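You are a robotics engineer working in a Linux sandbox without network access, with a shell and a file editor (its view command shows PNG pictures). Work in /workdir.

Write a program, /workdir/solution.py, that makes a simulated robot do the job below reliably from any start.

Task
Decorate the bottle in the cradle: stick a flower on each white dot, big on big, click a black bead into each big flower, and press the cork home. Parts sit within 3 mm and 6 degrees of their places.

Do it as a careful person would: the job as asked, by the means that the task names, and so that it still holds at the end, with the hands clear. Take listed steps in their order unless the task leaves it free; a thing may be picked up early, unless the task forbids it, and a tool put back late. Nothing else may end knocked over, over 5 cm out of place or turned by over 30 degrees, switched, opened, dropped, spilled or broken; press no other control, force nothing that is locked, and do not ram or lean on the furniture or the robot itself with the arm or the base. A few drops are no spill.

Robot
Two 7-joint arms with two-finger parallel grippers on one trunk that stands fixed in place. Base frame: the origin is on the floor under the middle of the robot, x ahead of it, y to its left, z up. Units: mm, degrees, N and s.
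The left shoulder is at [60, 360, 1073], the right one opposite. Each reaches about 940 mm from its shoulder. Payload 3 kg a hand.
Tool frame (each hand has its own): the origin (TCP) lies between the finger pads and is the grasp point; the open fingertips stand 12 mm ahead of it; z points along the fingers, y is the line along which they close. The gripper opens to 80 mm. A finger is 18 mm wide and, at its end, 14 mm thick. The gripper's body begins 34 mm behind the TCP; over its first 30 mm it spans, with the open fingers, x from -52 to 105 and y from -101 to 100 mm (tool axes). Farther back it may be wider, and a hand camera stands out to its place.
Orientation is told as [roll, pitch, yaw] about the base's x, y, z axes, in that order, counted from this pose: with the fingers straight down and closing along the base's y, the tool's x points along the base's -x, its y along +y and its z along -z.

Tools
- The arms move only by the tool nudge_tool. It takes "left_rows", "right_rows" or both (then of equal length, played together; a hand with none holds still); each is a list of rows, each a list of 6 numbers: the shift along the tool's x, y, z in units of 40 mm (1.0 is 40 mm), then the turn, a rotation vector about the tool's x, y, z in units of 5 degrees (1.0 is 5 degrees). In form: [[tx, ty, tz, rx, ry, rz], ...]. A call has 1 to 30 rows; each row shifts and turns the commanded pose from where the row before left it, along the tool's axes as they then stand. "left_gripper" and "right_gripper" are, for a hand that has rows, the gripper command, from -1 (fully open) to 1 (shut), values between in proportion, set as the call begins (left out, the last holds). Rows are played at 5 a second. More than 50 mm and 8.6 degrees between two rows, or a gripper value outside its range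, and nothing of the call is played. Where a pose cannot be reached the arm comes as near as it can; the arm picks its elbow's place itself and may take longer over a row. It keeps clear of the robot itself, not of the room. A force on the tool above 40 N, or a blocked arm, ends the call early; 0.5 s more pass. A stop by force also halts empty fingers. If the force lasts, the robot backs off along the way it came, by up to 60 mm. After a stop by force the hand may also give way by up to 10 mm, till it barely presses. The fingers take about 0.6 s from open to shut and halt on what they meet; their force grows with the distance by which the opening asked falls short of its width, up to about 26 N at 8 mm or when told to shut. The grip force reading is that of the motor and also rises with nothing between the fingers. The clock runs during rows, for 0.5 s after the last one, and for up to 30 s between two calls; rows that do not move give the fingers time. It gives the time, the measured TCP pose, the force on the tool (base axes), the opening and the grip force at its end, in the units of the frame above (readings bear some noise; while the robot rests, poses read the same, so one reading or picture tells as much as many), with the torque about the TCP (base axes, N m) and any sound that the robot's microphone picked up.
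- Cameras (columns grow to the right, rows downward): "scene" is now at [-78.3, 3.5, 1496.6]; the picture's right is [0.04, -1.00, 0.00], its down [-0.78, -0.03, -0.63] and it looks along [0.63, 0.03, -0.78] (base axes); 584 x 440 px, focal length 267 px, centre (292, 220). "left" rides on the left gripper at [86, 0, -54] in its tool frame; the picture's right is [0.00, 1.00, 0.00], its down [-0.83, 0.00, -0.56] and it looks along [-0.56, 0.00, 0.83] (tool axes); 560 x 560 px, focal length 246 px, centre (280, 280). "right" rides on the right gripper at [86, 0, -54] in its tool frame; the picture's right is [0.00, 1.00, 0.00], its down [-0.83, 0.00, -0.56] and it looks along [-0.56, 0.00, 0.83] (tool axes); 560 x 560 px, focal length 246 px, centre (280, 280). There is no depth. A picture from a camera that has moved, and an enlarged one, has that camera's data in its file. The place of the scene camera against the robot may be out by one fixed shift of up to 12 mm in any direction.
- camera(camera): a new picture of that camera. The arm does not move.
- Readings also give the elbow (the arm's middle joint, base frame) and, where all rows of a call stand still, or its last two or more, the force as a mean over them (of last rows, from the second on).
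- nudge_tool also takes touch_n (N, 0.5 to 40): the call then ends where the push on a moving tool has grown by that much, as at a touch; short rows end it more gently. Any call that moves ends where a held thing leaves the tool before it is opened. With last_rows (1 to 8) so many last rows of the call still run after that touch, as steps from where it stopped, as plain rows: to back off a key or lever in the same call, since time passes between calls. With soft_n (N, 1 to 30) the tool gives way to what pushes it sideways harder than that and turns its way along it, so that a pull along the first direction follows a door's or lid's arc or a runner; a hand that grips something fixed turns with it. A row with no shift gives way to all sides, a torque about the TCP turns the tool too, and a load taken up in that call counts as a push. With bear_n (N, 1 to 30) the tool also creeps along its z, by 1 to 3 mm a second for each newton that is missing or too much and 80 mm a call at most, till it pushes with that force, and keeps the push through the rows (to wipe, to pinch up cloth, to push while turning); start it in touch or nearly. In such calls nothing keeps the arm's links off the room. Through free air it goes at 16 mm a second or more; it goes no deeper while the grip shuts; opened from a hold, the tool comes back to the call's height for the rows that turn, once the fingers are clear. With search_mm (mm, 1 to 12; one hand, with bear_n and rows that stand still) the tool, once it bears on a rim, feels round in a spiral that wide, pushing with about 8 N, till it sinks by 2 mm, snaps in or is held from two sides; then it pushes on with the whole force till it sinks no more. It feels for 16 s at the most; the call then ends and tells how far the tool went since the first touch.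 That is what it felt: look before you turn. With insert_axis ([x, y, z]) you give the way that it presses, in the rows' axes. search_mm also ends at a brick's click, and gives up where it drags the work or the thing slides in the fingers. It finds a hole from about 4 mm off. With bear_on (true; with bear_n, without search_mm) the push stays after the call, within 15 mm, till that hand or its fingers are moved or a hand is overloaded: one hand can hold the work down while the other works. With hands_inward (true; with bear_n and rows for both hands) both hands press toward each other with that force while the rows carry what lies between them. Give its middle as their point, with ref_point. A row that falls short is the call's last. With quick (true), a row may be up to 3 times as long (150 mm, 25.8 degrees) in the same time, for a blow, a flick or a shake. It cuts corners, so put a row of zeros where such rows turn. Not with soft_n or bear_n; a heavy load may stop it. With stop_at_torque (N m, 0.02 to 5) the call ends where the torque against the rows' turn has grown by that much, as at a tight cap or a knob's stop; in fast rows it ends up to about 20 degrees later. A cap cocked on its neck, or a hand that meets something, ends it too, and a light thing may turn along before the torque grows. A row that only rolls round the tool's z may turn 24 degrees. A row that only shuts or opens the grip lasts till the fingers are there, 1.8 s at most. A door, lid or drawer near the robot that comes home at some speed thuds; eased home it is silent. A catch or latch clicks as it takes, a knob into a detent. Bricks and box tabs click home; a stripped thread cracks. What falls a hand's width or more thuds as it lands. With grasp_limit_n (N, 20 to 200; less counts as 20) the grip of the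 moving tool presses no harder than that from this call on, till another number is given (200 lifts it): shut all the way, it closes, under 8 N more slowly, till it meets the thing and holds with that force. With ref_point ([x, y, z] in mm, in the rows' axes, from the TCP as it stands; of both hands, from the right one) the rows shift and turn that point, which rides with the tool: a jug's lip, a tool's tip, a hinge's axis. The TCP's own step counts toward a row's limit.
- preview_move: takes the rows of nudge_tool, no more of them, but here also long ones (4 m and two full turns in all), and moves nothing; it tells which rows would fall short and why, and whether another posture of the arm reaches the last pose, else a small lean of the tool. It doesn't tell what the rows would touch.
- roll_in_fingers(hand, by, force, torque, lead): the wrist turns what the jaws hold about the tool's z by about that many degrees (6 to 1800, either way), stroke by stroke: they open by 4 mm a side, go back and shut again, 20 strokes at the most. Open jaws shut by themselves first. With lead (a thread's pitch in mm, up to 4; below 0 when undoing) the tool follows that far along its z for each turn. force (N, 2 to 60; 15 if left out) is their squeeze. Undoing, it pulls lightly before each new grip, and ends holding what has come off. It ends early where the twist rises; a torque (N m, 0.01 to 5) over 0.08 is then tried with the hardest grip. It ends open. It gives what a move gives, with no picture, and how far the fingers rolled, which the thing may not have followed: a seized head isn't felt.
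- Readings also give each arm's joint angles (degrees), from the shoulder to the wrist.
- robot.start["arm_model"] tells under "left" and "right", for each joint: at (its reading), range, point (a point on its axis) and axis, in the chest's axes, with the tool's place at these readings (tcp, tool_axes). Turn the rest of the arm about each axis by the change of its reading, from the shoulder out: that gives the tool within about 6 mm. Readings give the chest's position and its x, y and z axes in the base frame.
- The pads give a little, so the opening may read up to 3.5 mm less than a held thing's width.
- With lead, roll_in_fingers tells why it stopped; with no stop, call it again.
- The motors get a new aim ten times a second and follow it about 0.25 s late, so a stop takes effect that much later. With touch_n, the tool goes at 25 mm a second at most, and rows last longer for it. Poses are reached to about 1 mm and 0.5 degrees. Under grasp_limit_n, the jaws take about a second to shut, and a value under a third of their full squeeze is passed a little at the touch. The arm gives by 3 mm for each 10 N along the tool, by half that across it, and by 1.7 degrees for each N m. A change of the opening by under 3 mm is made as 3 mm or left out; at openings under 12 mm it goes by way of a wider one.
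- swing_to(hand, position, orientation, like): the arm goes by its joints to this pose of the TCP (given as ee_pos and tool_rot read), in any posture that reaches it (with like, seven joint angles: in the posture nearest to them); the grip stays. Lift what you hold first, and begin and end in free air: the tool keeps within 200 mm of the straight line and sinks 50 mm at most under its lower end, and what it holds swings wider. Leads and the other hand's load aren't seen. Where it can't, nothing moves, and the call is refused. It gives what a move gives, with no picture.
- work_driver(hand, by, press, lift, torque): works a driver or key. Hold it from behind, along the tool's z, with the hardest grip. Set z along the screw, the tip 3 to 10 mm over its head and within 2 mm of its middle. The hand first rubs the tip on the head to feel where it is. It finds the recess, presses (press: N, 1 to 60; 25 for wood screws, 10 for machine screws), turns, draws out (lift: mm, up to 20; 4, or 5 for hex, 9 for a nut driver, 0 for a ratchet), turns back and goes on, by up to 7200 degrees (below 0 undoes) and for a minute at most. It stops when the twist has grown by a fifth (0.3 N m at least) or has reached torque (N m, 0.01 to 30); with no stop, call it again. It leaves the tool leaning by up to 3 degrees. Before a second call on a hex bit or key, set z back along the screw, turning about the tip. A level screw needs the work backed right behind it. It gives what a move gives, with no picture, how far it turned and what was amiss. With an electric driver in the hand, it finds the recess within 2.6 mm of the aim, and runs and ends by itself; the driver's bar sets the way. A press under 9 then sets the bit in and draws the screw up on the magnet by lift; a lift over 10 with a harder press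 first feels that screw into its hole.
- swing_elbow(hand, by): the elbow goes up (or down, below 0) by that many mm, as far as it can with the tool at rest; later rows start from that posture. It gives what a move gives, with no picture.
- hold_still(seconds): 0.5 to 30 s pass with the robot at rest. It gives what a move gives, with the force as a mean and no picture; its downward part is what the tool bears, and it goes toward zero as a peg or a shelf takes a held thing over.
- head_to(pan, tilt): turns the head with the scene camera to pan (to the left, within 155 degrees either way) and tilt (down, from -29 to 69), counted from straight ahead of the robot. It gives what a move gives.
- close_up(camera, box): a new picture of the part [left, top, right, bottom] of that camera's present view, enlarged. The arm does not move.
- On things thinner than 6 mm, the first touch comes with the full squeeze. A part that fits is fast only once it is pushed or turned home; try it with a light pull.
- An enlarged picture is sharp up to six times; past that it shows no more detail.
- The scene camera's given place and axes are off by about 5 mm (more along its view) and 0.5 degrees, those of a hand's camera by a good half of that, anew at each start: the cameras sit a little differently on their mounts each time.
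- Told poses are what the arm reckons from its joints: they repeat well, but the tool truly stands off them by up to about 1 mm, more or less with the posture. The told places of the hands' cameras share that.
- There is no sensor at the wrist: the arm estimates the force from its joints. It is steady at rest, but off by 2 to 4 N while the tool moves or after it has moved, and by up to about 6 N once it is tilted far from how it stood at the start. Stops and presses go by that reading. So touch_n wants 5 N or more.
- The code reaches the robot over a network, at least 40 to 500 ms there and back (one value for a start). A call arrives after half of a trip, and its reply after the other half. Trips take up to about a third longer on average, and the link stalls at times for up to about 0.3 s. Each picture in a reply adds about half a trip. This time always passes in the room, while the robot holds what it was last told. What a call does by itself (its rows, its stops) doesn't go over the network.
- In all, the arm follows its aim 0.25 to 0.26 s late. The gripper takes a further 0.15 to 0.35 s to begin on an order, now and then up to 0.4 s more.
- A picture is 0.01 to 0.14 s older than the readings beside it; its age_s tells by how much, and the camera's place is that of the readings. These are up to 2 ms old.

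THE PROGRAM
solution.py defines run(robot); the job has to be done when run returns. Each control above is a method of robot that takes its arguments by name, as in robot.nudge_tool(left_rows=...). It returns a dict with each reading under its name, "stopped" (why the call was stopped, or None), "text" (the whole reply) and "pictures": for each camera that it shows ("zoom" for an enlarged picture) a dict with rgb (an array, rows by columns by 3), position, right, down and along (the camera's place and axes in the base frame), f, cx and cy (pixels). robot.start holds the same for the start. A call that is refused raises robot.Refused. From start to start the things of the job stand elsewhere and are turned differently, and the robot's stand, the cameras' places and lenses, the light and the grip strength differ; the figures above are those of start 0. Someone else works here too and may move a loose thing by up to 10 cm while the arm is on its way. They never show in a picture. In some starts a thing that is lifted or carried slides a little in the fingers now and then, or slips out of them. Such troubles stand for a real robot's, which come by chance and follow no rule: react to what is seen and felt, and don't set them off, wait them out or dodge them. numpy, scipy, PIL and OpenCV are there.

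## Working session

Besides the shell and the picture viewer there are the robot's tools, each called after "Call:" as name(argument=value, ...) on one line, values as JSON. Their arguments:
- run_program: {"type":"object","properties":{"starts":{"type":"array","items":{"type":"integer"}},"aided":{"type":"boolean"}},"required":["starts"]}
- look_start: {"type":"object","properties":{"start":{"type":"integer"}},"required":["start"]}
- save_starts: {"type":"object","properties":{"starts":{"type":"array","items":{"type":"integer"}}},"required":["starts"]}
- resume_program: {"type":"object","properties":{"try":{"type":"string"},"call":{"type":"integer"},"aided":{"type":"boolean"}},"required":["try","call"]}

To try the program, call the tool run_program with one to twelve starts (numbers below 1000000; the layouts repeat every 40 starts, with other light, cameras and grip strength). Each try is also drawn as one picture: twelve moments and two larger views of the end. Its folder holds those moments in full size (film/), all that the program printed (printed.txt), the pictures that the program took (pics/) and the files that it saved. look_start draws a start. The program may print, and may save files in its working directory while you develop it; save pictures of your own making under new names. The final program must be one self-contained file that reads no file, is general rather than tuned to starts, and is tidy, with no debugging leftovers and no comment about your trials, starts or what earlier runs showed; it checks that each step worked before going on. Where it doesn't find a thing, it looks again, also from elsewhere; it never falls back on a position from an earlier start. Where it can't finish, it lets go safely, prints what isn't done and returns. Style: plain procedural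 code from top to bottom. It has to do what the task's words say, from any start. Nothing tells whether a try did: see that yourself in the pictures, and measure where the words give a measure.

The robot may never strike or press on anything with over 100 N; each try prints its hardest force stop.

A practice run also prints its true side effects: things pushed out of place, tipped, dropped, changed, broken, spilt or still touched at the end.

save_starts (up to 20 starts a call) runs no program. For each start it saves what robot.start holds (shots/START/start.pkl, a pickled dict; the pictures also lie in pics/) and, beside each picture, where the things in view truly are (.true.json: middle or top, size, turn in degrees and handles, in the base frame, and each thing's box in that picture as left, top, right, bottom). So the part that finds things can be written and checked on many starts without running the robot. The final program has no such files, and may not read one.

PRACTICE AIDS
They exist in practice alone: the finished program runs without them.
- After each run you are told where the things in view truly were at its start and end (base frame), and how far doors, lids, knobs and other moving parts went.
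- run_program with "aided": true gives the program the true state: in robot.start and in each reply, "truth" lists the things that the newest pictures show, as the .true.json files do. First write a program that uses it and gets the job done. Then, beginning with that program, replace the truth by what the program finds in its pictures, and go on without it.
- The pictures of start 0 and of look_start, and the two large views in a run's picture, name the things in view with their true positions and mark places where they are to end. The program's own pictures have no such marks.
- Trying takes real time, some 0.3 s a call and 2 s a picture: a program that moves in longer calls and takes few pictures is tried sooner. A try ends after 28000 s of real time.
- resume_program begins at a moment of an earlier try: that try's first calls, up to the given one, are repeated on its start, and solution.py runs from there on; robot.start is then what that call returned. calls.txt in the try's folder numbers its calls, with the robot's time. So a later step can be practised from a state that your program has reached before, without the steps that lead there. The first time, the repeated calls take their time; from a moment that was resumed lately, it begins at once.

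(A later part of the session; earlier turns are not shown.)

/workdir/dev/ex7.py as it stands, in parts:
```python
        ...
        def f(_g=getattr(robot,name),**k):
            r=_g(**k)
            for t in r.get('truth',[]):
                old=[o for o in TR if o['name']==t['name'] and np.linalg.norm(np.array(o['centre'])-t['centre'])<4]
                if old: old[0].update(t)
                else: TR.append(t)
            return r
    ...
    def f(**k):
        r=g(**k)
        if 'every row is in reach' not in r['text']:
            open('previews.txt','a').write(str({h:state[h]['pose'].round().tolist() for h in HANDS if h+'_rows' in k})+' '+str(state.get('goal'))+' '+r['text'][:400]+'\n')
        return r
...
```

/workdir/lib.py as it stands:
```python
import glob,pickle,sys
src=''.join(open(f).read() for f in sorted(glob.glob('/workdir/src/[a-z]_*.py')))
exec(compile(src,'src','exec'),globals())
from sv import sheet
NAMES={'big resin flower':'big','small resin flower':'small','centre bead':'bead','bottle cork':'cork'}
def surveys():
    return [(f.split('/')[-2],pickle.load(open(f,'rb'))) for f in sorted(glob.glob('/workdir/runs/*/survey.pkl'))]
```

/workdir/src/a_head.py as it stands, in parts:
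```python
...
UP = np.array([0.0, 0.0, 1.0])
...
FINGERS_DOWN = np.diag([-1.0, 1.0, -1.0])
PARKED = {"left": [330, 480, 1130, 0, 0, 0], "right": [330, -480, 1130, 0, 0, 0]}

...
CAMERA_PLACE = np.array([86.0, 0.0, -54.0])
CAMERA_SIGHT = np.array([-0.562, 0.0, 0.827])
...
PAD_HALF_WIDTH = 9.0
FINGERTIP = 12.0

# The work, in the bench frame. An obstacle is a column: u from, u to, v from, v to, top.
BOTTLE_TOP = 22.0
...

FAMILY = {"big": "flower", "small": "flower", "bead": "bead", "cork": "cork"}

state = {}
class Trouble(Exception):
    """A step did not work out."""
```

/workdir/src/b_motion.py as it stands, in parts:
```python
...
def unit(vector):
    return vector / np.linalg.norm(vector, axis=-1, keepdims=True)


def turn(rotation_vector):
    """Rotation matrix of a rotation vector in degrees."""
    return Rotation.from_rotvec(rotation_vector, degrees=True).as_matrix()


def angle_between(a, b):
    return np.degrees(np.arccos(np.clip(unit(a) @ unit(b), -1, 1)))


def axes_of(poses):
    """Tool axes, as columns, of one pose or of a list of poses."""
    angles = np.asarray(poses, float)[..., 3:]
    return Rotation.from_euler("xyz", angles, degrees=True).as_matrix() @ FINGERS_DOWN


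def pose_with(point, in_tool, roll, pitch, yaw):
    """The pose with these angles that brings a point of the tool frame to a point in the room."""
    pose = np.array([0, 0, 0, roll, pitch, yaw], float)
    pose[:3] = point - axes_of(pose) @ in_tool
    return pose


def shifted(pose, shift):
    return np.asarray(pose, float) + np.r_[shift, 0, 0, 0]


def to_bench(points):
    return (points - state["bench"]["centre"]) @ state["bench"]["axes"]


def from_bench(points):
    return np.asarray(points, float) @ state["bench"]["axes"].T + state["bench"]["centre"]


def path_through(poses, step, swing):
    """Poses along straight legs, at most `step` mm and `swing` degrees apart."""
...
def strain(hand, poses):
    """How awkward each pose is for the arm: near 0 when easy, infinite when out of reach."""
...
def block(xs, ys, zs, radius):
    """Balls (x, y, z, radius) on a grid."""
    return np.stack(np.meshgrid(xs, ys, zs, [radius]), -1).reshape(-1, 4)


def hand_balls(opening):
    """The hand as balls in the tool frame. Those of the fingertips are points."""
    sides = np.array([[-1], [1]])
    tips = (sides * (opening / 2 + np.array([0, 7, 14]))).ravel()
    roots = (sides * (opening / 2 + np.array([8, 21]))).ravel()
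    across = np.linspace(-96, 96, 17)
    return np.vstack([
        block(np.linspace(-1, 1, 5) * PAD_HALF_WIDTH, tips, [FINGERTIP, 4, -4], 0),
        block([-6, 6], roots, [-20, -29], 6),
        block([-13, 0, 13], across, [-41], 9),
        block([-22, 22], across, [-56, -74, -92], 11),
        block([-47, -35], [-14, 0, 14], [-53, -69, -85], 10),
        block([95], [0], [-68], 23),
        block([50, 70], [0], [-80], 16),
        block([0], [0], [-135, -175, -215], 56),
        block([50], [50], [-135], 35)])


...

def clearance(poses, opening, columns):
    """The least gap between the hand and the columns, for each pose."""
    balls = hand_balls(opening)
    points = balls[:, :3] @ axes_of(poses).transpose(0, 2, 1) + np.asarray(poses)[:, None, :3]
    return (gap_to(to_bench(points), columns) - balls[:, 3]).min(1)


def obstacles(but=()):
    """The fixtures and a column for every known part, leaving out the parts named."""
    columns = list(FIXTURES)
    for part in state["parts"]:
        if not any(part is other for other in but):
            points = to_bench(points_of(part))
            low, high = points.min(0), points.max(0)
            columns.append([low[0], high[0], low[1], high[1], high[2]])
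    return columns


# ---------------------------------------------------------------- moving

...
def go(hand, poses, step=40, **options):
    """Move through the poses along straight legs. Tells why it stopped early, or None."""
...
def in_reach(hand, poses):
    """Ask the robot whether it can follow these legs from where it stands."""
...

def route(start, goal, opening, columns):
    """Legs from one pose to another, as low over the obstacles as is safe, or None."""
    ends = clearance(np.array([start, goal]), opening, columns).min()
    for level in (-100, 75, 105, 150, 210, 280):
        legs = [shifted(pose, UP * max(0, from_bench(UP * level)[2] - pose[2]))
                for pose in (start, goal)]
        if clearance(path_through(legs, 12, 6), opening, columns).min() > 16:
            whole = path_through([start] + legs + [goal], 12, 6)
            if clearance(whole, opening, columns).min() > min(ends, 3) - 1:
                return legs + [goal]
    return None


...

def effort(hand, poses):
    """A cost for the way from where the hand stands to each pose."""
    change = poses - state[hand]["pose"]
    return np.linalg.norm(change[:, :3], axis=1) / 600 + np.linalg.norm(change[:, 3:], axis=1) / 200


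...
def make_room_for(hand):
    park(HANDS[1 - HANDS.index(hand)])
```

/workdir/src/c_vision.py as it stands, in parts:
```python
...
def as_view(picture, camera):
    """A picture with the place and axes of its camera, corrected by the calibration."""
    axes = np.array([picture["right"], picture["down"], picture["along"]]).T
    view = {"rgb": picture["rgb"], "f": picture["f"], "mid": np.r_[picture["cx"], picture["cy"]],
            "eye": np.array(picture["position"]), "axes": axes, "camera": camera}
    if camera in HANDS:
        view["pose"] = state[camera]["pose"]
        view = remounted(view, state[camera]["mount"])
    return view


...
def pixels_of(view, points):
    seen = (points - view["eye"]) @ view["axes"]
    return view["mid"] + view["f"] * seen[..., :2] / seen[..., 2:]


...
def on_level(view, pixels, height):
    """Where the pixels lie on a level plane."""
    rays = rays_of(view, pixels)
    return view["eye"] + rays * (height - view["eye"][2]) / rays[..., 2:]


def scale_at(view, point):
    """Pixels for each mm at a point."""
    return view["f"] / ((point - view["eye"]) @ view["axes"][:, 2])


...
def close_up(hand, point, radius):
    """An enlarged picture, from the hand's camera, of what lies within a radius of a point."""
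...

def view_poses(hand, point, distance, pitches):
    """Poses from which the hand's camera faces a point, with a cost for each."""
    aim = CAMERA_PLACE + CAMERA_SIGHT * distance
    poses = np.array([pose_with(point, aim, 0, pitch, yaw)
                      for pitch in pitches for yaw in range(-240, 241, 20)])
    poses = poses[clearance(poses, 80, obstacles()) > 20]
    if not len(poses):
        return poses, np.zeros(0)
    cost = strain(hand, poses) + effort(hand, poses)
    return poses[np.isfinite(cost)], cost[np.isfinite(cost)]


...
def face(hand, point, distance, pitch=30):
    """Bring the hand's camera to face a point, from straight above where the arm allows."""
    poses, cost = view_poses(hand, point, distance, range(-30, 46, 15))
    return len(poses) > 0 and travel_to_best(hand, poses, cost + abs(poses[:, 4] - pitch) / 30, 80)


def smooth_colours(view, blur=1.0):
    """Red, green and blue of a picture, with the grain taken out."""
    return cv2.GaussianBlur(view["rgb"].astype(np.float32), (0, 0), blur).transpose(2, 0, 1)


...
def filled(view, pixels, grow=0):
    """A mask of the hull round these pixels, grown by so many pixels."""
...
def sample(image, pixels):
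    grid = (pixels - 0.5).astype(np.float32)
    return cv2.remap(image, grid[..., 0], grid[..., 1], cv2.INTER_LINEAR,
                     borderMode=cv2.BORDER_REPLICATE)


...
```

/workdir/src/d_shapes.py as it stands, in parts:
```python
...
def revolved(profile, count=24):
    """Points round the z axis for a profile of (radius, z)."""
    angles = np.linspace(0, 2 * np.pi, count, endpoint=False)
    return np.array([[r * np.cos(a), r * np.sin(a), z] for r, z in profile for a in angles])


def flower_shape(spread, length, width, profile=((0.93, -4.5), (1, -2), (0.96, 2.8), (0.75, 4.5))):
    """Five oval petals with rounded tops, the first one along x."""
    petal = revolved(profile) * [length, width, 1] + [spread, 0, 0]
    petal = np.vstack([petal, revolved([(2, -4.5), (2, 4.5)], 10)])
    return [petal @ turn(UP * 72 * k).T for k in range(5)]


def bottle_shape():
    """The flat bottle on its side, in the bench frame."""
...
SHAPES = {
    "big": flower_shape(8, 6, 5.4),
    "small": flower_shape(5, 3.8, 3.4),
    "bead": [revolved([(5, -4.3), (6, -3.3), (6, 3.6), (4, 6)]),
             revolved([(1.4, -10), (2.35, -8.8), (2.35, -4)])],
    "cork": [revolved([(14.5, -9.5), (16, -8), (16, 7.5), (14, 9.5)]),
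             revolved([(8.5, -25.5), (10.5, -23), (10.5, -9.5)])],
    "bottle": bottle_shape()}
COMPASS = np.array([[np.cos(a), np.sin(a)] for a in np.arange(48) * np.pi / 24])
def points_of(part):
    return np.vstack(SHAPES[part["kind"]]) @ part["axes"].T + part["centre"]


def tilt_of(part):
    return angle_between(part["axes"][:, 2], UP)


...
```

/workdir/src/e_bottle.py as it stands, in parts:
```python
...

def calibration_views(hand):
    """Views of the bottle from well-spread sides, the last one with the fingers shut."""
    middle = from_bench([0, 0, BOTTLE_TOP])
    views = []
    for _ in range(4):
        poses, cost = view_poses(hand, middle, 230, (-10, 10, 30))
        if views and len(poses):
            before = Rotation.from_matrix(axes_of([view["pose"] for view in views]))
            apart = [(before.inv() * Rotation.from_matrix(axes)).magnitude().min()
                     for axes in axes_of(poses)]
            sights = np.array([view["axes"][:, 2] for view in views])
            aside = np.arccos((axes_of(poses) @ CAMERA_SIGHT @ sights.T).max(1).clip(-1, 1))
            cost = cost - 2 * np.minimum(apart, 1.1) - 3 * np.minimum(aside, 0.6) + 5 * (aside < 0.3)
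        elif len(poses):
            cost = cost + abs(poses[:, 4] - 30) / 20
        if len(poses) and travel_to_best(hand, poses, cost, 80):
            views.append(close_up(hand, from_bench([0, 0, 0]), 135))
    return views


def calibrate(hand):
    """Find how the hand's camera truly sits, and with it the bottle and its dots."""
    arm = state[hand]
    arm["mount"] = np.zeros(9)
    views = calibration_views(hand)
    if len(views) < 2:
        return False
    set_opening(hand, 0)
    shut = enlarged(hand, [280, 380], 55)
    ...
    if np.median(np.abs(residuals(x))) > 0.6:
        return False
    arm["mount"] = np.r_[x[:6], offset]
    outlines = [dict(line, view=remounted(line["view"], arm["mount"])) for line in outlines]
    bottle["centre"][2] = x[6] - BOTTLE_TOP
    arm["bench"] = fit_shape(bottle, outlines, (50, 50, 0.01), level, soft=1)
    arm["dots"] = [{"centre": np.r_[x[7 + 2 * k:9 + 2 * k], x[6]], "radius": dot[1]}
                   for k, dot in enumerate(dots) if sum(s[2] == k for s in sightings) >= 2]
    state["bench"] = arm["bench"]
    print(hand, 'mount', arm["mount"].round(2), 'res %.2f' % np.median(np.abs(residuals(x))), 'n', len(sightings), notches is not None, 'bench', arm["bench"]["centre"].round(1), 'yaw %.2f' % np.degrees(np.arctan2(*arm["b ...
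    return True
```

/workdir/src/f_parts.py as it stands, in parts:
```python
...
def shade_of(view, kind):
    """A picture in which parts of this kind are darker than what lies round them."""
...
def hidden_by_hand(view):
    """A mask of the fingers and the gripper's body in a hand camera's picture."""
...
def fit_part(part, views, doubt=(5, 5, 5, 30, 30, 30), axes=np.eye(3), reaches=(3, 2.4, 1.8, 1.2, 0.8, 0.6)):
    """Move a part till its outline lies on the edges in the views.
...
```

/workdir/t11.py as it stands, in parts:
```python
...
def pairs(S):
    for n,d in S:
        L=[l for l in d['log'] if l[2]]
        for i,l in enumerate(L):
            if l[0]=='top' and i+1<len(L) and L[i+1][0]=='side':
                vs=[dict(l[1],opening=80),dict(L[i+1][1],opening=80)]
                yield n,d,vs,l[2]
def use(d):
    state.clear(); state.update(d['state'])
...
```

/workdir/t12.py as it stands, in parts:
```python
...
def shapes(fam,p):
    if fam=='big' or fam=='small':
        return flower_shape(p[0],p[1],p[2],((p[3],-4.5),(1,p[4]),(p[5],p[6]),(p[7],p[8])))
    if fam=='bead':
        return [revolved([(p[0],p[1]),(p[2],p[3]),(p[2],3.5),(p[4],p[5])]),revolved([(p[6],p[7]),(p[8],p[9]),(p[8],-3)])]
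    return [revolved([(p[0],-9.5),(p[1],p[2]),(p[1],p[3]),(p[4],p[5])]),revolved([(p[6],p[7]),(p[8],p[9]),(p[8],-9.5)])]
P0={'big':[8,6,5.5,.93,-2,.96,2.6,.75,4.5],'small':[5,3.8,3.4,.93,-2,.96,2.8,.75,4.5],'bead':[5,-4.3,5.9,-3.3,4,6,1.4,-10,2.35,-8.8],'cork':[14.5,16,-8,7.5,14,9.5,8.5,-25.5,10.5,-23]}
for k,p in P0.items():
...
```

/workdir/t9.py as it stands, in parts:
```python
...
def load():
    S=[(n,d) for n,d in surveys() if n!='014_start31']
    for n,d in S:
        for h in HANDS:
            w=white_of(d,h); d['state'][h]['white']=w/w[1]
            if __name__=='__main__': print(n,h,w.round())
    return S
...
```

```bash
cd /workdir; python3 - <<'EOF'
s=open('t12.py').read()
s=s.replace("((p[3],-4.5),(1,p[4]),(p[5],p[6]),(p[7],p[8]))","((p[3],-4.5),(1,p[4]),(p[5],p[6]),(p[7],p[8]),(p[9],4.5))")
s=s.replace("P0={'big':[8,6,5.5,.93,-2,.96,2.6,.75,4.5],'small':[5,3.8,3.4,.93,-2,.96,2.8,.75,4.5]","P0={'big':[8.5,5.5,5.4,.92,-2,.99,2,.85,3.7,.6],'small':[5.4,3.5,3.4,.92,-2,.99,2,.85,3.7,.6]")
s=s[:s.index('ims=[]')]
s+='''
def relief(part,v):
    R=np.linalg.norm(SHAPES[part['kind']][0][:,:2],axis=1).max()
    side=np.sign((v['eye']-part['centre'])@part['axes'][:,2])
    ring=revolved([(r*R,4.4*side) for r in (.35,.45,.55)],72)@part['axes'].T+part['centre']
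    sh=sample(np.log(smooth_colours(v,1.5).sum(0)),pixels_of(v,ring).reshape(3,72,2))
    wave=np.abs(np.fft.rfft(sh,axis=1))[:,[5,10,15,20]]/36
    return wave.mean(), angle_between(v['eye']-part['centre'],side*part['axes'][:,2])
for e in D:
    if e[3]['kind'] in('big','small'):
        use(e[0]); f=e[3]
        g=fit_part(dict(f,axes=f['axes']@turn([180,0,0])),e[1],reaches=(1.5,1.2,.8,.6))
        print(f['kind'],e[2]['tilt'],'match %.2f flip %.2f'%(f['match'],g['match']),['%.4f@%d'%relief(f,v) for v in e[1]])
'''
open('t12.py','w').write(s)
EOF
python3 t12.py
```

```text
big [8.81, 4.96, 5.22, 0.96, -3.62, 1.05, 1.66, 0.95, 3.09, 0.61] match 0.86 tilt err [ 1.1  0.9 -0.8  0.6  0.2  1.9  2.   1.4  1.7  2.1  0.4  1.5 -0.9  0.7]
small [5.3, 3.75, 3.63, 0.93, -2.66, 0.99, 2.35, 0.82, 4.01, 0.44] match 0.82 tilt err [ 0.8  0.1  5.3  1.1  1.5 -4.7 -0.1  4.   2.8  2.3 -0.8 -3.5  1.2  4.1
  2.4]
bead [5.35, -3.91, 5.74, -3.29, 3.2, 5.98, 1.48, -9.83, 2.2, -8.63] match 0.86 tilt err [ 0.3  0.3  0.4 -5.2  1.   2.2 -0.4  0.8 -1.1  1.8]
cork [14.48, 15.87, -8.48, 7.54, 13.81, 9.58, 8.47, -25.53, 10.52, -22.91] match 0.88 tilt err [ 0.1 -0.3 -1.  -0.9 -0.2]
small 0 match 0.91 flip 0.90 ['0.0451@5', '0.0399@36']
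big 0 match 0.90 flip 0.80 ['0.0235@5', '0.0192@35']
big 0 match 0.90 flip 0.86 ['0.0209@5', '0.0197@35']
big 33 match 0.69 flip 0.67 ['0.0196@36', '0.0109@63']
small 5 match 0.90 flip 0.89 ['0.0404@2', '0.0463@0']
small 0 match 0.71 flip 0.68 ['0.0308@10', '0.0282@40']
big 0 match 0.93 flip 0.87 ['0.0249@4', '0.0312@19']
big 3 match 0.88 flip 0.80 ['0.0227@7', '0.0354@36']
small 0 match 0.89 flip 0.89 ['0.0441@3', '0.0426@34']
small 0 match 0.91 flip 0.90 ['0.0336@3', '0.0165@51']
small 180 match 0.71 flip 0.75 ['0.0035@9', '0.0025@39']
big 0 match 0.92 flip 0.82 ['0.0247@6', '0.0365@36']
small 41 match 0.80 flip 0.78 ['0.0187@43', '0.0180@70']
big 38 match 0.80 flip 0.76 ['0.0142@34', '0.0258@23']
big 0 match 0.84 flip 0.84 ['0.0201@6', '0.0646@36']
small 0 match 0.81 flip 0.76 ['0.0332@9', '0.0824@39']
small 0 match 0.83 flip 0.84 ['0.0317@2', '0.0852@32']
small 0 match 0.91 flip 0.91 ['0.0447@3', '0.0511@33']
small 46 match 0.75 flip 0.75 ['0.0151@45', '0.0114@60']
big 0 match 0.83 flip 0.75 ['0.0222@5', '0.0652@35']
big 0 match 0.81 flip 0.71 ['0.0172@5', '0.0377@35']
big 0 match 0.91 flip 0.78 ['0.0259@4', '0.0369@35']
small 90 match 0.74 flip 0.69 ['0.0060@82', '0.0235@64']
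big 0 match 0.87 flip 0.81 ['0.0212@5', '0.0194@34']
big 3 match 0.84 flip 0.76 ['0.0284@6', '0.0251@36']
big 0 match 0.85 flip 0.76 ['0.0202@4', '0.0174@49']
small 0 match 0.92 flip 0.90 ['0.0428@3', '0.0368@33']
small 0 match 0.69 flip 0.67 ['0.0398@1', '0.0256@30']
small 0 match 0.88 flip 0.88 ['0.0352@2', '0.0315@31']
```

```bash
cd /workdir; python3 - <<'EOF'
p='src/a_head.py'; s=open(p).read()
a=s.index('# The work, in the bench frame'); b=s.index('FAMILY =')
s=s[:a]+'''# The work, in the bench frame. An obstacle is a column: u from, u to, v from, v to, how far
# it reaches out beyond that, and its top.
BOTTLE_TOP = 22.0
BOARD_TOP = -22.0
TABLE_TOP = -31.0
MOUTH = -101.5
TABLE = [-2000, 2000, -2000, 2000, 0, TABLE_TOP]
BOARD = [-272, 328, -150, 90, 0, BOARD_TOP]
SHEET = [155, 305, -105, 45, 0, BOARD_TOP + 1.5]
RACK = [-242, -112, -120, -90, 0, -14]
BOTTLE = [[-25, 73, -22, 22, 30, 15], [-25, 75, -22, 22, 24, BOTTLE_TOP], [MOUTH, -55, -19, 19, 0, 19]]
CRADLE = [[-18, 82, -65, 65, 0, -6], [103, 118, -40, 40, 0, 2]]
GROUND = [TABLE, BOARD, SHEET, RACK] + BOTTLE + CRADLE
CORK_REST = [-236, -203, -16, 25, 0, -17]
CLUTTER = [[100, 460, 140, 900, 0, 135], [-400, 900, 225, 900, 0, 45], [-345, -95, 285, 900, 0, 280],
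           [570, 900, 90, 900, 0, 100], [-900, -380, 120, 900, 0, 230]]
FIXTURES = GROUND + [CORK_REST] + CLUTTER
WORK_AREA = [[-310, 530, -178, 130, 0, 0], [-310, 100, 130, 190, 0, 0]]

'''+s[b:]
open(p,'w').write(s)

p='src/b_motion.py'; s=open(p).read()
a=s.index('def hand_balls'); b=s.index('def clearance')
s=s[:a]+'''def fingertips(opening):
    """The ends of the fingers as balls without a radius, in the tool frame."""
    across = np.outer([-1, 1], opening / 2 + np.array([0, 7, 14])).ravel()
    return block(np.linspace(-1, 1, 5) * PAD_HALF_WIDTH, across, [FINGERTIP, 4, -4], 0)


def hand_balls(opening):
    """The hand as balls in the tool frame."""
    roots = np.outer([-1, 1], opening / 2 + np.array([8, 21])).ravel()
    across = np.linspace(-96, 96, 17)
    return np.vstack([
        fingertips(opening),
        block([-6, 6], roots, [-20, -29], 8),
        block([-13, 0, 13], across, [-41], 11),
        block([-22, 22], across, [-56, -74, -92], 14),
        block([-47, -35], [-14, 0, 14], [-53, -69, -85], 13),
        block([95], [0], [-68], 26),
        block([50, 70], [0], [-80], 19),
        block([0], [0], [-135, -175, -215], 60),
        block([50], [50], [-135], 38)])


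def gap_beside(points, column):
    """Level distance from points of the bench frame to a column, below 0 within it."""
    u0, u1, v0, v1, beyond, _ = column
    u = np.maximum(u0 - points[..., 0], points[..., 0] - u1)
    v = np.maximum(v0 - points[..., 1], points[..., 1] - v1)
    return np.hypot(u.clip(0), v.clip(0)) + np.maximum(u, v).clip(max=0) - beyond


def gap_to(points, columns):
    """Distance from points of the bench frame to the nearest column, below 0 inside one."""
    nearest = np.full(points.shape[:-1], np.inf)
    for column in columns:
        beside, above = gap_beside(points, column), points[..., 2] - column[5]
        gap = np.hypot(beside.clip(0), above.clip(0)) + np.maximum(beside, above).clip(max=0)
        nearest = np.minimum(nearest, gap)
    return nearest


def ground_under(points, columns, margin=0):
    """The highest top of the columns that lie under points of the bench frame."""
    return np.max([np.where(gap_beside(points, column) <= margin, column[5], -np.inf)
                   for column in columns], 0)


def carried(poses, points):
    """Points of the tool frame in the room, for each pose."""
    poses = np.asarray(poses)
    return points @ np.swapaxes(axes_of(poses), -1, -2) + poses[..., None, :3]


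'''+s[b:]
s=s.replace('''    points = balls[:, :3] @ axes_of(poses).transpose(0, 2, 1) + np.asarray(poses)[:, None, :3]
    return (gap_to(to_bench(points), columns) - balls[:, 3]).min(1)''','''    return (gap_to(to_bench(carried(poses, balls[:, :3])), columns) - balls[:, 3]).min(1)''')
a=s.index('def obstacles'); b=s.index('# ---------------------------------------------------------------- moving')
s=s[:a]+'''def obstacles(but=None):
    """The fixtures and a round column for every known part, but for the one named."""
    columns = list(FIXTURES)
    for part in state["loose"] + state["placed"]:
        if part is not but:
            points = to_bench(points_of(part))
            u, v, _ = (points.min(0) + points.max(0)) / 2
            columns.append([u, u, v, v, np.hypot(*(points[:, :2] - [u, v]).T).max(), points[:, 2].max()])
    return columns


'''+s[b:]
a=s.index('def route'); b=s.index('def effort')
s=s[:a]+'''def route(hand, goal, opening, drawn_in):
    """Legs to a pose, as low over the obstacles as is safe, or None.

    On the way the hand is drawn in toward its shoulder by so many mm, where it turns freely.
    """
    start, columns = state[hand]["pose"], obstacles()
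    ends = clearance(np.array([start, goal]), opening, columns).min()
    for level in (-100, 20, 55, 80, 110, 150, 210, 280):
        legs = [shifted(pose, UP * max(0, from_bench(UP * level)[2] - pose[2]))
                for pose in (start, goal)]
        if drawn_in:
            legs[1:1] = [shifted(pose, drawn_in * unit((SHOULDERS[hand] - pose[:3]) * [1, 1, 0]))
                         for pose in legs]
        if clearance(path_through(legs, 12, 6), opening, columns).min() > 14:
            whole = path_through([start] + legs + [goal], 12, 6)
            if clearance(whole, opening, columns).min() > min(ends, 3) - 1:
                return legs + [goal]
    return None


def move(hand, poses, **options):
    """Move through the poses, where nothing should stop the hand."""
    stopped = go(hand, poses, **options)
    if stopped:
        raise Trouble(f"the {hand} arm was stopped: {stopped}")


def travel(hand, goal, opening=None, then=()):
    """Go to a pose over the obstacles, if it and the poses after it can be reached."""
    arm = state[hand]
    for drawn_in in (0, 90, 200, -100):
        legs = route(hand, goal, max(arm["opening"], opening or 0), drawn_in)
        if legs and in_reach(hand, legs + list(then)):
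            move(hand, legs, opening=opening)
            if np.abs(goal - arm["pose"]).max() > 1.5:
                move(hand, [goal])
            return np.abs(goal - arm["pose"]).max() < 3
    return False


'''+s[b:]
open(p,'w').write(s)
p='src/a_head.py'; s=open(p).read()
s=s.replace('PARKED =','SHOULDERS = {"left": np.array([60, 360, 1073]), "right": np.array([60, -360, 1073])}\nPARKED =')
open(p,'w').write(s)

p='src/c_vision.py'; s=open(p).read()
s=s.replace('''        view["pose"] = state[camera]["pose"]
''','''        view.update(pose=state[camera]["pose"], opening=state[camera]["opening"])
''')
a=s.index('def view_poses'); b=s.index('def smooth_colours')
s=s[:a]+'''def face(hand, point, distance, sights=(-UP,), aside=0):
    """Bring the hand's camera to face a point, looking so many degrees aside of the sights."""
    aim = CAMERA_PLACE + CAMERA_SIGHT * distance
    poses = np.array([pose_with(point, aim, 0, pitch, yaw)
                      for pitch in range(-30, 46, 15) for yaw in range(-240, 241, 20)])
    poses = poses[clearance(poses, 80, obstacles()) > 20]
    if not len(poses):
        return False
    apart = np.min([angle_between(axes_of(poses) @ CAMERA_SIGHT, sight) for sight in sights], 0)
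    cost = strain(hand, poses) + effort(hand, poses) + np.abs(apart - aside) / 12
    make_room_for(hand)
    return any(travel(hand, poses[k], 80) for k in cheapest(cost, 15))


'''+s[b:]
open(p,'w').write(s)
p='src/b_motion.py'; s=open(p).read()
s=s.replace('''def axes_of(''','''def cheapest(costs, count):
    """The places of the lowest costs, leaving out the infinite ones."""
    return [k for k in np.argsort(costs)[:count] if np.isfinite(costs[k])]


def axes_of(''')
open(p,'w').write(s)

p='src/e_bottle.py'; s=open(p).read()
a=s.index('def calibration_views'); b=s.index('def calibrate(')
s=s[:a]+'''def calibration_views(hand):
    """Views of the bottle from above and from well-spread sides."""
    views = []
    for aside in (0, 38, 38, 38):
        sights = [view["axes"][:, 2] for view in views] or [-UP]
        if face(hand, from_bench(UP * BOTTLE_TOP), 230, sights, aside):
            views.append(close_up(hand, from_bench([0, 0, 0]), 135))
    return views


'''+s[b:]
s=s.replace('''    state["bench"] = arm["bench"]
''','''    white = np.median([view["rgb"][int(pixel[1]), int(pixel[0])] for view, pixel, _ in sightings], 0)
    arm["white"] = white / white[1]
    state["bench"] = arm["bench"]
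''')
open(p,'w').write(s)

p='src/d_shapes.py'; s=open(p).read()
s=s.replace("def flower_shape(spread, length, width, profile=((0.93, -4.5), (1, -2), (0.96, 2.8), (0.75, 4.5))):","def flower_shape(spread, length, width):")
s=s.replace('''    petal = revolved(profile) *''','''    profile = [(0.92, -4.5), (1, -2), (0.99, 2.1), (0.86, 3.6), (0.55, 4.5)]
    petal = revolved(profile) *''')
a=s.index('    "big": flower_shape'); b=s.index('    "bottle": bottle_shape()')
s=s[:a]+'''    "big": flower_shape(8.7, 5.25, 5.45),
    "small": flower_shape(5.35, 3.65, 3.55),
    "bead": [revolved([(5.35, -3.9), (5.8, -3.3), (5.8, 3.5), (3.4, 6)]),
             revolved([(1.5, -9.9), (2.25, -8.6), (2.25, -3)])],
    "cork": [revolved([(14.5, -9.5), (15.9, -8.5), (15.9, 7.5), (13.8, 9.5)]),
             revolved([(8.5, -25.5), (10.5, -23), (10.5, -9)])],
'''+s[b:]
open(p,'w').write(s)
EOF
cat > src/g_find.py <<'EOF'
# ---------------------------------------------------------------- finding the parts

def ring_of(image, radius, count):
    """The image as it is at points on a ring round each pixel."""
    shifts = np.round(revolved([(radius, 0)], count)[:, :2]).astype(int)
    return [np.roll(image, shift, (0, 1)) for shift in shifts]


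def peaks(strength, least, apart):
    """Row, column and strength of the peaks of an image that lie well apart."""
    strength, found = strength.copy(), []
    while strength.max() > least and len(found) < 12:
        row, column = np.unravel_index(strength.argmax(), strength.shape)
        found.append((row, column, strength.max()))
        cv2.circle(strength, (int(column), int(row)), int(apart(strength.max())), 0, -1)
    return found


def sightings(view, middle, half):
    """Rough guesses at the parts that a view shows in a square about a point."""
    steps = np.arange(-half, half + 1.0)
    plan = to_bench(middle) + np.dstack(np.meshgrid(steps, steps, [0]))
    plan[..., 2] = ground_under(plan, [TABLE, BOARD, BOTTLE[1]]) + 5.5
    grid = from_bench(plan)
    pixels = pixels_of(view, grid)
    bottle = points_of(state["bench"])
    behind_bottle = filled(view, pixels_of(view, np.vstack([bottle, bottle + UP * 8])))
    seen = (np.isfinite(ground_under(plan, WORK_AREA))
            & ((pixels > 0) & (pixels < len(view["rgb"]))).all(2)
            & ((grid - view["eye"]) @ view["axes"][:, 2] > 0)
            & (sample(hidden_by_hand(view).astype(np.float32), pixels) == 0)
            & ((sample(behind_bottle.astype(np.float32), pixels) == 0) | (plan[..., 2] > 0)))

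    def plan_of(kind):
        blurred = cv2.GaussianBlur(shade_of(view, kind), (0, 0), 0.3 * scale_at(view, middle))
        return np.where(seen, sample(blurred, pixels), 9).astype(np.float32)

    def depth_of(mask):
        disc = cv2.getStructuringElement(cv2.MORPH_ELLIPSE, (9, 9))
        whole = cv2.morphologyEx(np.pad(mask, 9).astype(np.uint8), cv2.MORPH_CLOSE, disc)
        return cv2.GaussianBlur(cv2.distanceTransform(whole, cv2.DIST_L2, 5), (0, 0), 1)[9:-9, 9:-9]

    dark = cv2.morphologyEx(plan_of("bead"), cv2.MORPH_OPEN, np.ones((3, 3)))
    inner = np.percentile(ring_of(dark, 2, 4) + ring_of(dark, 4, 8), 70, axis=0)
    contrast = cv2.GaussianBlur(np.percentile(ring_of(dark, 9.5, 16), 30, axis=0) / inner, (0, 0), 1)
    found = [("big" if depth > 7.6 else "small", row, column, depth / 4) for row, column, depth
             in peaks(depth_of(plan_of("big") < 1.35), 3.2, lambda depth: 1.6 * depth + 3)]
    found += [("bead", *peak) for peak in peaks(contrast * (dark < 3.2), 1.12, lambda _: 11)]
    found += [("cork", row, column, depth / 6) for row, column, depth
              in peaks(depth_of(plan_of("cork") < 3.7), 7, lambda _: 40)]
    return [{"kind": kind, "centre": grid[row, column], "axes": np.eye(3), "sure": sure}
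            for kind, row, column, sure in found]


def gap_between(a, b):
    return np.linalg.norm((a["centre"] - b["centre"])[:2])


def alike(a, b, within):
    return FAMILY[a["kind"]] == FAMILY[b["kind"]] and gap_between(a, b) < within


def look_over(hand, point, half, distance):
    """Look down at a square of the bench and note the loose parts in it."""
    if face(hand, point, distance):
        for part in sightings(close_up(hand, point, 1.15 * half), point, half):
            if not any(alike(part, known, 10) for known in state["loose"] + state["placed"]):
                state["loose"].append(part)


def nearest_hand(point):
    return min(state["hands"], key=lambda hand: np.linalg.norm(point - SHOULDERS[hand]))


def survey(rows, half, distance):
    """Look over the bench afresh, square by square."""
    state["loose"] = []
    points = [from_bench([u, v, BOARD_TOP]) for u in np.arange(-350 + half, 500, 1.3 * half) for v in rows]
    for hand in state["hands"]:
        for point in points:
            if nearest_hand(point) == hand:
                look_over(hand, point, half, distance)


def forget(part):
    state["loose"] = [other for other in state["loose"] if other is not part]


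def relief(flower, view):
    """How deeply the face that the view shows is grooved: the glued underside is smooth."""
    radius = SHAPES[flower["kind"]][0][:, 0].max()
    height = 4.4 * np.sign((view["eye"] - flower["centre"]) @ flower["axes"][:, 2])
    rings = revolved([(share * radius, height) for share in (0.35, 0.45, 0.55)], 72)
    pixels = pixels_of(view, rings @ flower["axes"].T + flower["centre"]).reshape(3, 72, 2)
    shades = sample(np.log(smooth_colours(view, 1.5).sum(0) + 1), pixels)
    return np.abs(np.fft.rfft(shades)[:, 5:21:5]).mean() / 36


def right_way_up(hand, flower, views):
    """The flower with its axis pointing out of its grooved face."""
    def slant(view):
        return 90 - abs(90 - angle_between(view["eye"] - flower["centre"], flower["axes"][:, 2]))

    for side in (1, -1):
        if min(map(slant, views)) > 50 and face(hand, flower["centre"], 170, [side * flower["axes"][:, 2]]):
            views = views + [close_up(hand, flower["centre"], 26)]
            flower = fit_part(flower, views)
    view = min(views, key=slant)
    top_shows = (view["eye"] - flower["centre"]) @ flower["axes"][:, 2] > 0
    if slant(view) < 60 and top_shows != (relief(flower, view) > 0.007):
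        flower = fit_part(dict(flower, axes=flower["axes"] @ turn([180, 0, 0])), views)
    return flower


def best_fit(kinds, centre, views):
    """The part, of these kinds and however it lies about a point, that best matches the views."""
    guesses = []
    for kind in kinds:
        if FAMILY[kind] == "flower":
            lies = [(0, 0, spin) for spin in (0, 24, 48)]
            lies += [(way, tilt, spin) for tilt in (40, 90) for way in range(0, 360, 60) for spin in (0, 36)]
        else:
            lies = [(way, tilt, 0) for tilt in (90, 135) for way in range(0, 360, 30)]
            lies += [(0, 0, 0), (0, 180, 0)]
        guesses += [{"kind": kind, "centre": centre, "axes": axes}
                    for axes in Rotation.from_euler("ZXZ", lies, degrees=True).as_matrix()]
    wide = 6 if kinds == ["cork"] else 3
    fits = [fit_part(guess, views, reaches=(wide, wide, 2, 1)) for guess in guesses]
    fits = [fit_part(fit, views, reaches=(1.6, 1.2, 0.8, 0.6))
            for fit in sorted(fits, key=lambda fit: -fit["match"])[:6]]
    return max(fits, key=lambda fit: fit["match"])


def meeting_point(views, points):
    """Where the sight lines from the views through the points come closest together."""
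    flats = [np.eye(3) - np.outer(*[unit(point - view["eye"])] * 2) for view, point in zip(views, points)]
    flats.append(0.02 * np.eye(3))
    return np.linalg.solve(sum(flats), sum(flat @ point for flat, point in zip(flats, points + points[:1])))


def inspect(part):
    """Look closely, from two sides, at what was sighted, and note how it truly lies."""
    hand = nearest_hand(part["centre"])
    views, spots = [], [part]
    for aside in (0, 35):
        if not face(hand, spots[-1]["centre"], 165, [view["axes"][:, 2] for view in views] or [-UP], aside):
            break
        views.append(close_up(hand, spots[-1]["centre"], 38 if part["kind"] == "cork" else 27))
        near = [spot for spot in sightings(views[-1], spots[-1]["centre"], 36)
                if alike(spot, spots[-1], 18) and not any(alike(spot, done, 7) for done in state["placed"])]
        if not near:
            break
        spots.append(min(near, key=lambda spot: gap_between(spot, spots[-1])))
    forget(part)
    if len(spots) < 3:
        return None
    kinds = [kind for kind in FAMILY if FAMILY[kind] == FAMILY[part["kind"]]]
    part = best_fit(kinds, meeting_point(views, [spot["centre"] for spot in spots[1:]]), views)
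    if part["match"] < 0.4:
        return None
    if FAMILY[part["kind"]] == "flower":
        part = right_way_up(hand, part, views)
    state["loose"] = [other for other in state["loose"] if not alike(other, part, 9)]
    state["loose"].append(dict(part, sure=9))
    return state["loose"][-1]


def find(kind, near):
    """A loose part of this kind, freshly measured; the bench is searched again if need be."""
    searches = [([-40], 150, 330), ([-115, 70], 100, 230), ([-150, -30, 90], 85, 200)]
    for _ in range(24):
        sighted = [part for part in state["loose"] if part["kind"] == kind]
        if not sighted and not searches:
            sighted = [part for part in state["loose"] if FAMILY[part["kind"]] == FAMILY[kind] and "match" not in part]
            if not sighted:
                break
        if not sighted:
            survey(*searches.pop(0))
            continue
        rough = min(sighted, key=lambda part: np.linalg.norm(part["centre"] - near) + 5000 * max(0, 1.3 - part["sure"]))
        part = inspect(rough)
        if part is None:
            look_over(nearest_hand(rough["centre"]), rough["centre"], 125, 280)
            state["loose"] = [other for other in state["loose"] if not alike(other, rough, 4)]
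        elif part["kind"] == kind:
            return part
    raise Trouble(f"no loose {NAMES[kind]} was found")


EOF
sed -i 's/^FAMILY = .*/&\nNAMES = {"big": "big flower", "small": "small flower", "bead": "bead", "cork": "cork"}/' src/a_head.py
sed -i 's/^NAMES=/TN=/' lib.py; sed -i 's/NAMES\[/TN[/g' t9.py t11.py t12.py
cat > t13.py <<'EOF'
from t11 import *
S=load()
for n,d in S:
    use(d); state['placed']=[]
    T=[t for t in d['truth'] if t['name'] in TN]; got=set()
    for tag,v,t in d['log']:
        if tag=='surveyz':
            v=dict(v,opening=80); mid=on_level(v,[280,280],769)
            for p in sightings(v,mid,150):
                m=min(range(len(T)),key=lambda i:np.linalg.norm(p['centre'][:2]-T[i]['centre'][:2]))
                e=np.linalg.norm(p['centre'][:2]-T[m]['centre'][:2])
                if e>12 or TN[T[m]['name']]!=p['kind']: print(n,'FALSE',p['kind'],to_bench(p['centre']).round(),round(p['sure'],2),round(e))
                else:
                    got.add(m)
                    if p['sure']<1.35: print(n,'weak',p['kind'],to_bench(p['centre']).round(),round(p['sure'],2),round(e,1))
    print(n,'missed',[(T[i]['name'],to_bench(np.array(T[i]['centre'])).round().tolist()) for i in range(len(T)) if i not in got])
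import lib
lib.face=lambda *a,**k: False
for n,d,vs,t in pairs(S):
    use(d); k=TN[t['name']]; c=np.array(t['centre']); t0=time.time()
    sp=[[s for s in sightings(v,c,36) if FAMILY[s['kind']]==FAMILY[k] and np.linalg.norm((s['centre']-c)[:2])<18] for v in vs]
    if not all(sp): print(n,k,'not sighted',[len(s) for s in sp]); continue
    m=meeting_point(vs,[s[0]['centre'] for s in sp])
    f=best_fit([q for q in FAMILY if FAMILY[q]==FAMILY[k]],m,vs)
    if FAMILY[k]=='flower': f=right_way_up('left',f,vs)
    e=f['centre']-f['axes'][:,2]*{'bead':2,'cork':8}.get(k,0)-c
    if abs(tilt_of(f)-t['tilt'])>4 or f['kind']!=k or f['match']<.7 or np.abs(e).max()>1.5:
        print(n,k,f['kind'],t['tilt'],'tilt %.1f match %.2f'%(tilt_of(f),f['match']),e.round(1),(m-f['centre']).round(1),'%.1fs'%(time.time()-t0))
EOF
python3 t13.py
```

```text
013_start31 FALSE bead [ -45. -151.  -26.] 1.42 15
013_start31 FALSE bead [-74.  89. -17.] 1.37 171
013_start31 FALSE bead [-285.   97.  -25.] 1.14 115
013_start31 FALSE bead [ -46. -162.  -25.] 1.12 22
013_start31 FALSE bead [-174. -154.  -26.] 1.12 44
013_start31 FALSE cork [-157. -160.  -26.] 1.85 26
013_start31 weak small [135.  -1. -16.] 0.81 8.1
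013_start31 FALSE bead [-135.   90.  -16.] 1.36 123
013_start31 weak bead [-127. -161.  -25.] 1.35 5.9
013_start31 FALSE bead [  16. -149.  -17.] 1.2 16
013_start31 FALSE bead [ -40. -151.  -26.] 1.13 20
013_start31 FALSE bead [  36. -151.  -26.] 1.13 25
013_start31 FALSE bead [-21.  91. -25.] 1.12 177
013_start31 FALSE bead [ 93. -28.  27.] 1.12 57
013_start31 FALSE cork [  55. -157.  -26.] 1.86 40
013_start31 FALSE cork [  -1. -154.  -25.] 1.3 19
013_start31 FALSE bead [ 22.  90. -25.] 1.37 151
013_start31 FALSE bead [  19. -149.  -17.] 1.18 16
013_start31 FALSE cork [ 142. -157.  -25.] 2.0 69
013_start31 FALSE cork [  76. -157.  -25.] 1.66 61
013_start31 FALSE bead [ 295. -150.  -16.] 1.19 21
013_start31 FALSE bead [ 317. -169.  -25.] 1.13 17
013_start31 FALSE cork [ 290. -155.  -26.] 1.67 26
013_start31 FALSE cork [ 340. -157.  -26.] 1.57 25
013_start31 missed []
013_start4 FALSE bead [-73.  93. -25.] 1.26 159
013_start4 FALSE bead [-263.   94.  -25.] 1.13 45
013_start4 FALSE bead [-303.   82.  -26.] 1.13 73
013_start4 FALSE bead [-282.   97.  -26.] 1.12 61
013_start4 FALSE small [135. -18. -17.] 1.32 7
013_start4 FALSE bead [-114.   92.  -26.] 1.62 119
013_start4 FALSE bead [110.  92. -25.] 1.25 64
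013_start4 FALSE bead [-149. -155.  -26.] 1.15 116
013_start4 FALSE bead [-21. -59. -16.] 1.14 61
013_start4 FALSE bead [  40. -155.  -26.] 1.13 61
013_start4 FALSE bead [ 52. 103. -25.] 1.26 124
013_start4 FALSE bead [ 86. -56. -16.] 1.18 68
013_start4 FALSE bead [125. -27. -16.] 1.16 19
013_start4 FALSE bead [157.  98. -25.] 1.15 28
013_start4 FALSE bead [ 228. -153.  -26.] 1.13 32
013_start4 FALSE bead [126. -10. -17.] 1.13 18
013_start4 FALSE bead [ 242. -153.  -25.] 1.13 44
013_start4 missed [('bottle cork', [-218.0, 4.0, -5.0]), ('big resin flower', [152.0, -85.0, -15.0]), ('centre bead', [-230.0, 63.0, -15.0])]
014_start13 FALSE bead [-71.  92. -26.] 1.21 85
014_start13 FALSE bead [ -44. -153.  -25.] 1.15 40
014_start13 FALSE bead [-284.   98.  -26.] 1.14 116
014_start13 FALSE bead [-305.   82.  -26.] 1.12 117
014_start13 FALSE bead [-265.   93.  -25.] 1.12 102
014_start13 FALSE cork [-157. -160.  -26.] 1.76 57
014_start13 FALSE big [  -4. -157.  -25.] 1.97 1
014_start13 FALSE small [-146.   62.  -17.] 1.22 8
014_start13 FALSE bead [-114.   92.  -26.] 1.6 45
014_start13 FALSE bead [109.  93. -26.] 1.3 128
014_start13 FALSE bead [ -19. -154.  -26.] 1.22 15
014_start13 FALSE bead [   8. -151.  -26.] 1.21 14
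014_start13 FALSE bead [63. -7. 28.] 1.17 95
014_start13 FALSE bead [-149. -156.  -25.] 1.16 48
014_start13 FALSE bead [ 89. -55. -16.] 1.14 80
014_start13 FALSE bead [-19.  93. -26.] 1.13 136
014_start13 FALSE bead [ 100. -173.  -26.] 1.13 13
014_start13 weak small [   2. -151.  -25.] 0.81 9.7
014_start13 FALSE bead [ 42. 103. -26.] 1.38 183
014_start13 FALSE bead [ 86. -55. -16.] 1.24 78
014_start13 FALSE bead [156.  99. -25.] 1.19 111
014_start13 FALSE bead [105. -42. -16.] 1.17 90
014_start13 FALSE bead [ 294. -154.  -26.] 1.17 41
014_start13 FALSE bead [ 85.  62. -17.] 1.16 124
014_start13 FALSE bead [  79. -173.  -25.] 1.14 33
014_start13 FALSE bead [ 246. -151.  -26.] 1.14 55
014_start13 FALSE bead [118.  99. -25.] 1.13 127
014_start13 FALSE bead [103.  48. -16.] 1.13 102
014_start13 FALSE bead [ 117. -152.  -26.] 1.13 16
014_start13 FALSE bead [ 224. -174.  -25.] 1.22 86
014_start13 FALSE bead [ 212. -174.  -25.] 1.2 95
014_start13 FALSE bead [332. -16. -26.] 1.17 17
014_start13 FALSE bead [ 331. -118.  -25.] 1.12 45
014_start13 missed []
014_start15 FALSE big [-118. -156.  -25.] 2.01 1
014_start15 FALSE bead [-70.  92. -26.] 1.2 173
014_start15 weak bead [-279.  -12.  -25.] 1.19 3.8
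014_start15 FALSE bead [-284.  100.  -26.] 1.14 113
014_start15 FALSE bead [-135. -156.  -25.] 1.14 18
014_start15 FALSE bead [-117. -173.  -26.] 1.13 17
014_start15 FALSE bead [-264.   93.  -25.] 1.13 100
014_start15 FALSE bead [-306. -174.  -25.] 1.12 162
014_start15 FALSE bead [-304.   86.  -26.] 1.12 102
014_start15 FALSE cork [-155. -160.  -26.] 1.78 38
014_start15 FALSE big [-118. -156.  -26.] 1.91 1
014_start15 FALSE small [134.  -5. -16.] 1.39 3
014_start15 FALSE small [133.   6. -16.] 1.12 8
014_start15 FALSE bead [-116.   92.  -26.] 1.65 135
014_start15 FALSE bead [109.  92. -25.] 1.3 97
014_start15 FALSE bead [-150. -154.  -26.] 1.15 33
014_start15 FALSE bead [63. -8. 28.] 1.14 70
014_start15 FALSE bead [-114. -173.  -26.] 1.13 17
014_start15 FALSE bead [-132. -152.  -25.] 1.12 16
014_start15 FALSE bead [-21. -59. -17.] 1.12 46
014_start15 FALSE bead [ 11.  92. -25.] 1.35 154
014_start15 FALSE bead [ 85. -54. -16.] 1.17 70
014_start15 FALSE bead [ 151. -155.  -25.] 1.17 15
014_start15 FALSE bead [123.  11. -16.] 1.16 16
014_start15 FALSE bead [156.  97. -25.] 1.13 102
014_start15 FALSE bead [123. -17. -17.] 1.13 17
014_start15 FALSE bead [212.  91. -26.] 1.17 123
014_start15 FALSE bead [ 332. -101.  -26.] 1.12 15
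014_start15 FALSE cork [ 355. -163.  -25.] 1.37 59
014_start15 missed [('small resin flower', [-118.0, -157.0, -23.0])]
014_start24 FALSE bead [-69.  93. -26.] 1.22 134
014_start24 FALSE bead [-262.   98.  -26.] 1.16 104
014_start24 FALSE bead [-115.   98.  -25.] 1.15 105
014_start24 FALSE bead [-187.   98.  -26.] 1.15 88
014_start24 FALSE bead [-133.   98.  -25.] 1.14 96
014_start24 FALSE bead [-168.   98.  -25.] 1.14 87
014_start24 FALSE bead [-226.   98.  -25.] 1.13 94
014_start24 FALSE bead [-282.   99.  -25.] 1.13 115
014_start24 FALSE bead [-246.   98.  -25.] 1.13 98
014_start24 FALSE bead [-206.   98.  -26.] 1.13 92
014_start24 FALSE bead [-89.  98. -25.] 1.13 122
014_start24 FALSE cork [-152. -160.  -25.] 1.88 131
014_start24 weak small [136.  -4. -16.] 1.32 2.1
014_start24 FALSE bead [115.  94. -25.] 1.41 101
014_start24 FALSE bead [-129.   94.  -25.] 1.23 94
014_start24 FALSE bead [-17.  98. -26.] 1.15 180
014_start24 FALSE bead [ 45.  98. -25.] 1.14 136
014_start24 FALSE bead [-36.  98. -26.] 1.14 163
014_start24 FALSE bead [ 133. -173.  -25.] 1.13 66
014_start24 FALSE bead [ 25.  98. -26.] 1.13 150
014_start24 FALSE bead [-114.   98.  -26.] 1.13 106
014_start24 FALSE bead [66. -7. 27.] 1.13 68
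014_start24 FALSE bead [  4.  98. -25.] 1.13 166
014_start24 FALSE small [294.  61. -17.] 1.74 7
014_start24 FALSE bead [ 86. -57. -16.] 1.24 57
014_start24 FALSE bead [ 85.  60. -17.] 1.18 82
014_start24 FALSE bead [124.   3. -16.] 1.18 13
014_start24 FALSE bead [  20. -157.  -26.] 1.16 38
014_start24 FALSE bead [157.  97. -25.] 1.15 104
014_start24 FALSE bead [  23. -172.  -25.] 1.15 46
014_start24 FALSE bead [  41. -157.  -26.] 1.13 55
014_start24 FALSE bead [67. -7. 28.] 1.12 67
014_start24 FALSE bead [104.  47. -16.] 1.12 60
014_start24 FALSE bead [  5.  98. -25.] 1.12 165
014_start24 FALSE bead [124. -13. -16.] 1.12 13
014_start24 FALSE cork [ 355. -163.  -25.] 1.53 96
014_start24 missed [('bottle cork', [-217.0, 5.0, -4.0])]
013_start31 bead bead 90 tilt 90.1 match 0.68 [-0.2 -0.3  0.1] [-0.7 -0.2 -2.4] 0.2s
013_start31 small not sighted [1, 0]
013_start31 bead bead 90 tilt 91.1 match 0.83 [-0.5 -0.5 -2. ] [ 1.  -0.5  2.9] 0.2s
013_start4 big not sighted [1, 0]
013_start4 small small 180 tilt 174.1 match 0.65 [ 0.2 -0.6  0.8] [0.6 1.2 1.4] 0.6s
014_start13 bead bead 103 tilt 97.6 match 0.76 [-0.2 -0.2  0.5] [ 1.3 -0.3  0.8] 0.2s
014_start13 small small 0 tilt 5.2 match 0.73 [0.3 0.7 0.6] [ 0.2  0.1 -1.4] 0.6s
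014_start15 small small 46 tilt 43.4 match 0.67 [ 0.3  0.2 -0.4] [ 0.4  0.5 -2.6] 0.5s
014_start15 bead bead 180 tilt 175.5 match 0.74 [ 0.3  1.1 -6.8] [ 0.8 -0.6  7. ] 0.2s
014_start15 small small 90 tilt 86.6 match 0.68 [0.1 0.1 0.1] [-0.4  2.  -1.2] 0.6s
014_start24 bead not sighted [1, 0]
```

```bash
cd /workdir; cat > t14.py <<'EOF'
from t11 import *
S=load()
for n,d in S:
    use(d)
    v=[l[1] for l in d['log'] if l[0]=='surveyz'][0]
    r,g,b=smooth_colours(v,1.2)/state[v['camera']]['white'][:,None,None]+2
    def st(us,vs,z):
        P=pixels_of(v,from_bench(np.dstack(np.meshgrid(us,vs,[z]))).astype(float))
        R,G,B=[sample(x.astype(np.float32),P).ravel() for x in (r,g,b)]
        return 'g/r %s b/g %s g %s'%(np.percentile(G/R,[10,50,90]).round(2),np.percentile(B/G,[10,50,90]).round(2),np.median(G).round())
    print(n,'cap',st(np.arange(-234,-220.),np.arange(-6,15.),5),'| plug',st(np.arange(-214,-204.),np.arange(-2,11.),3))
    print('   wood',st(np.arange(-260,-120.),np.arange(-70,-20.),-22),'| table',st(np.arange(-260,-120.),np.arange(-172,-158.),-31))
EOF
python3 t14.py
```

```text
013_start31 cap g/r [0.7  0.72 0.76] b/g [0.72 0.78 0.86] g 79.0 | plug g/r [0.74 0.75 0.76] b/g [0.66 0.66 0.67] g 121.0
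   wood g/r [0.83 0.85 0.85] b/g [0.75 0.77 0.78] g 166.0 | table g/r [0.59 0.68 0.77] b/g [0.93 0.97 0.98] g 57.0
013_start4 cap g/r [0.72 0.75 0.79] b/g [0.76 0.82 0.88] g 74.0 | plug g/r [0.74 0.75 0.76] b/g [0.68 0.68 0.69] g 113.0
   wood g/r [0.84 0.85 0.86] b/g [0.75 0.76 0.77] g 150.0 | table g/r [0.63 0.67 0.72] b/g [0.95 0.96 0.98] g 49.0
014_start13 cap g/r [0.7  0.73 0.78] b/g [0.73 0.81 0.88] g 87.0 | plug g/r [0.74 0.76 0.76] b/g [0.67 0.68 0.69] g 132.0
   wood g/r [0.84 0.85 0.85] b/g [0.75 0.77 0.78] g 168.0 | table g/r [0.61 0.66 0.71] b/g [0.94 0.96 0.98] g 48.0
014_start15 cap g/r [0.7  0.72 0.74] b/g [0.74 0.78 0.8 ] g 57.0 | plug g/r [0.73 0.74 0.74] b/g [0.67 0.67 0.68] g 96.0
   wood g/r [0.82 0.84 0.85] b/g [0.73 0.74 0.75] g 125.0 | table g/r [0.63 0.7  0.77] b/g [0.93 0.97 0.99] g 45.0
014_start24 cap g/r [0.7  0.73 0.78] b/g [0.74 0.79 0.88] g 71.0 | plug g/r [0.73 0.75 0.76] b/g [0.67 0.68 0.69] g 108.0
   wood g/r [0.84 0.85 0.86] b/g [0.75 0.77 0.79] g 154.0 | table g/r [0.6  0.69 0.75] b/g [0.96 0.99 1.  ] g 55.0
```

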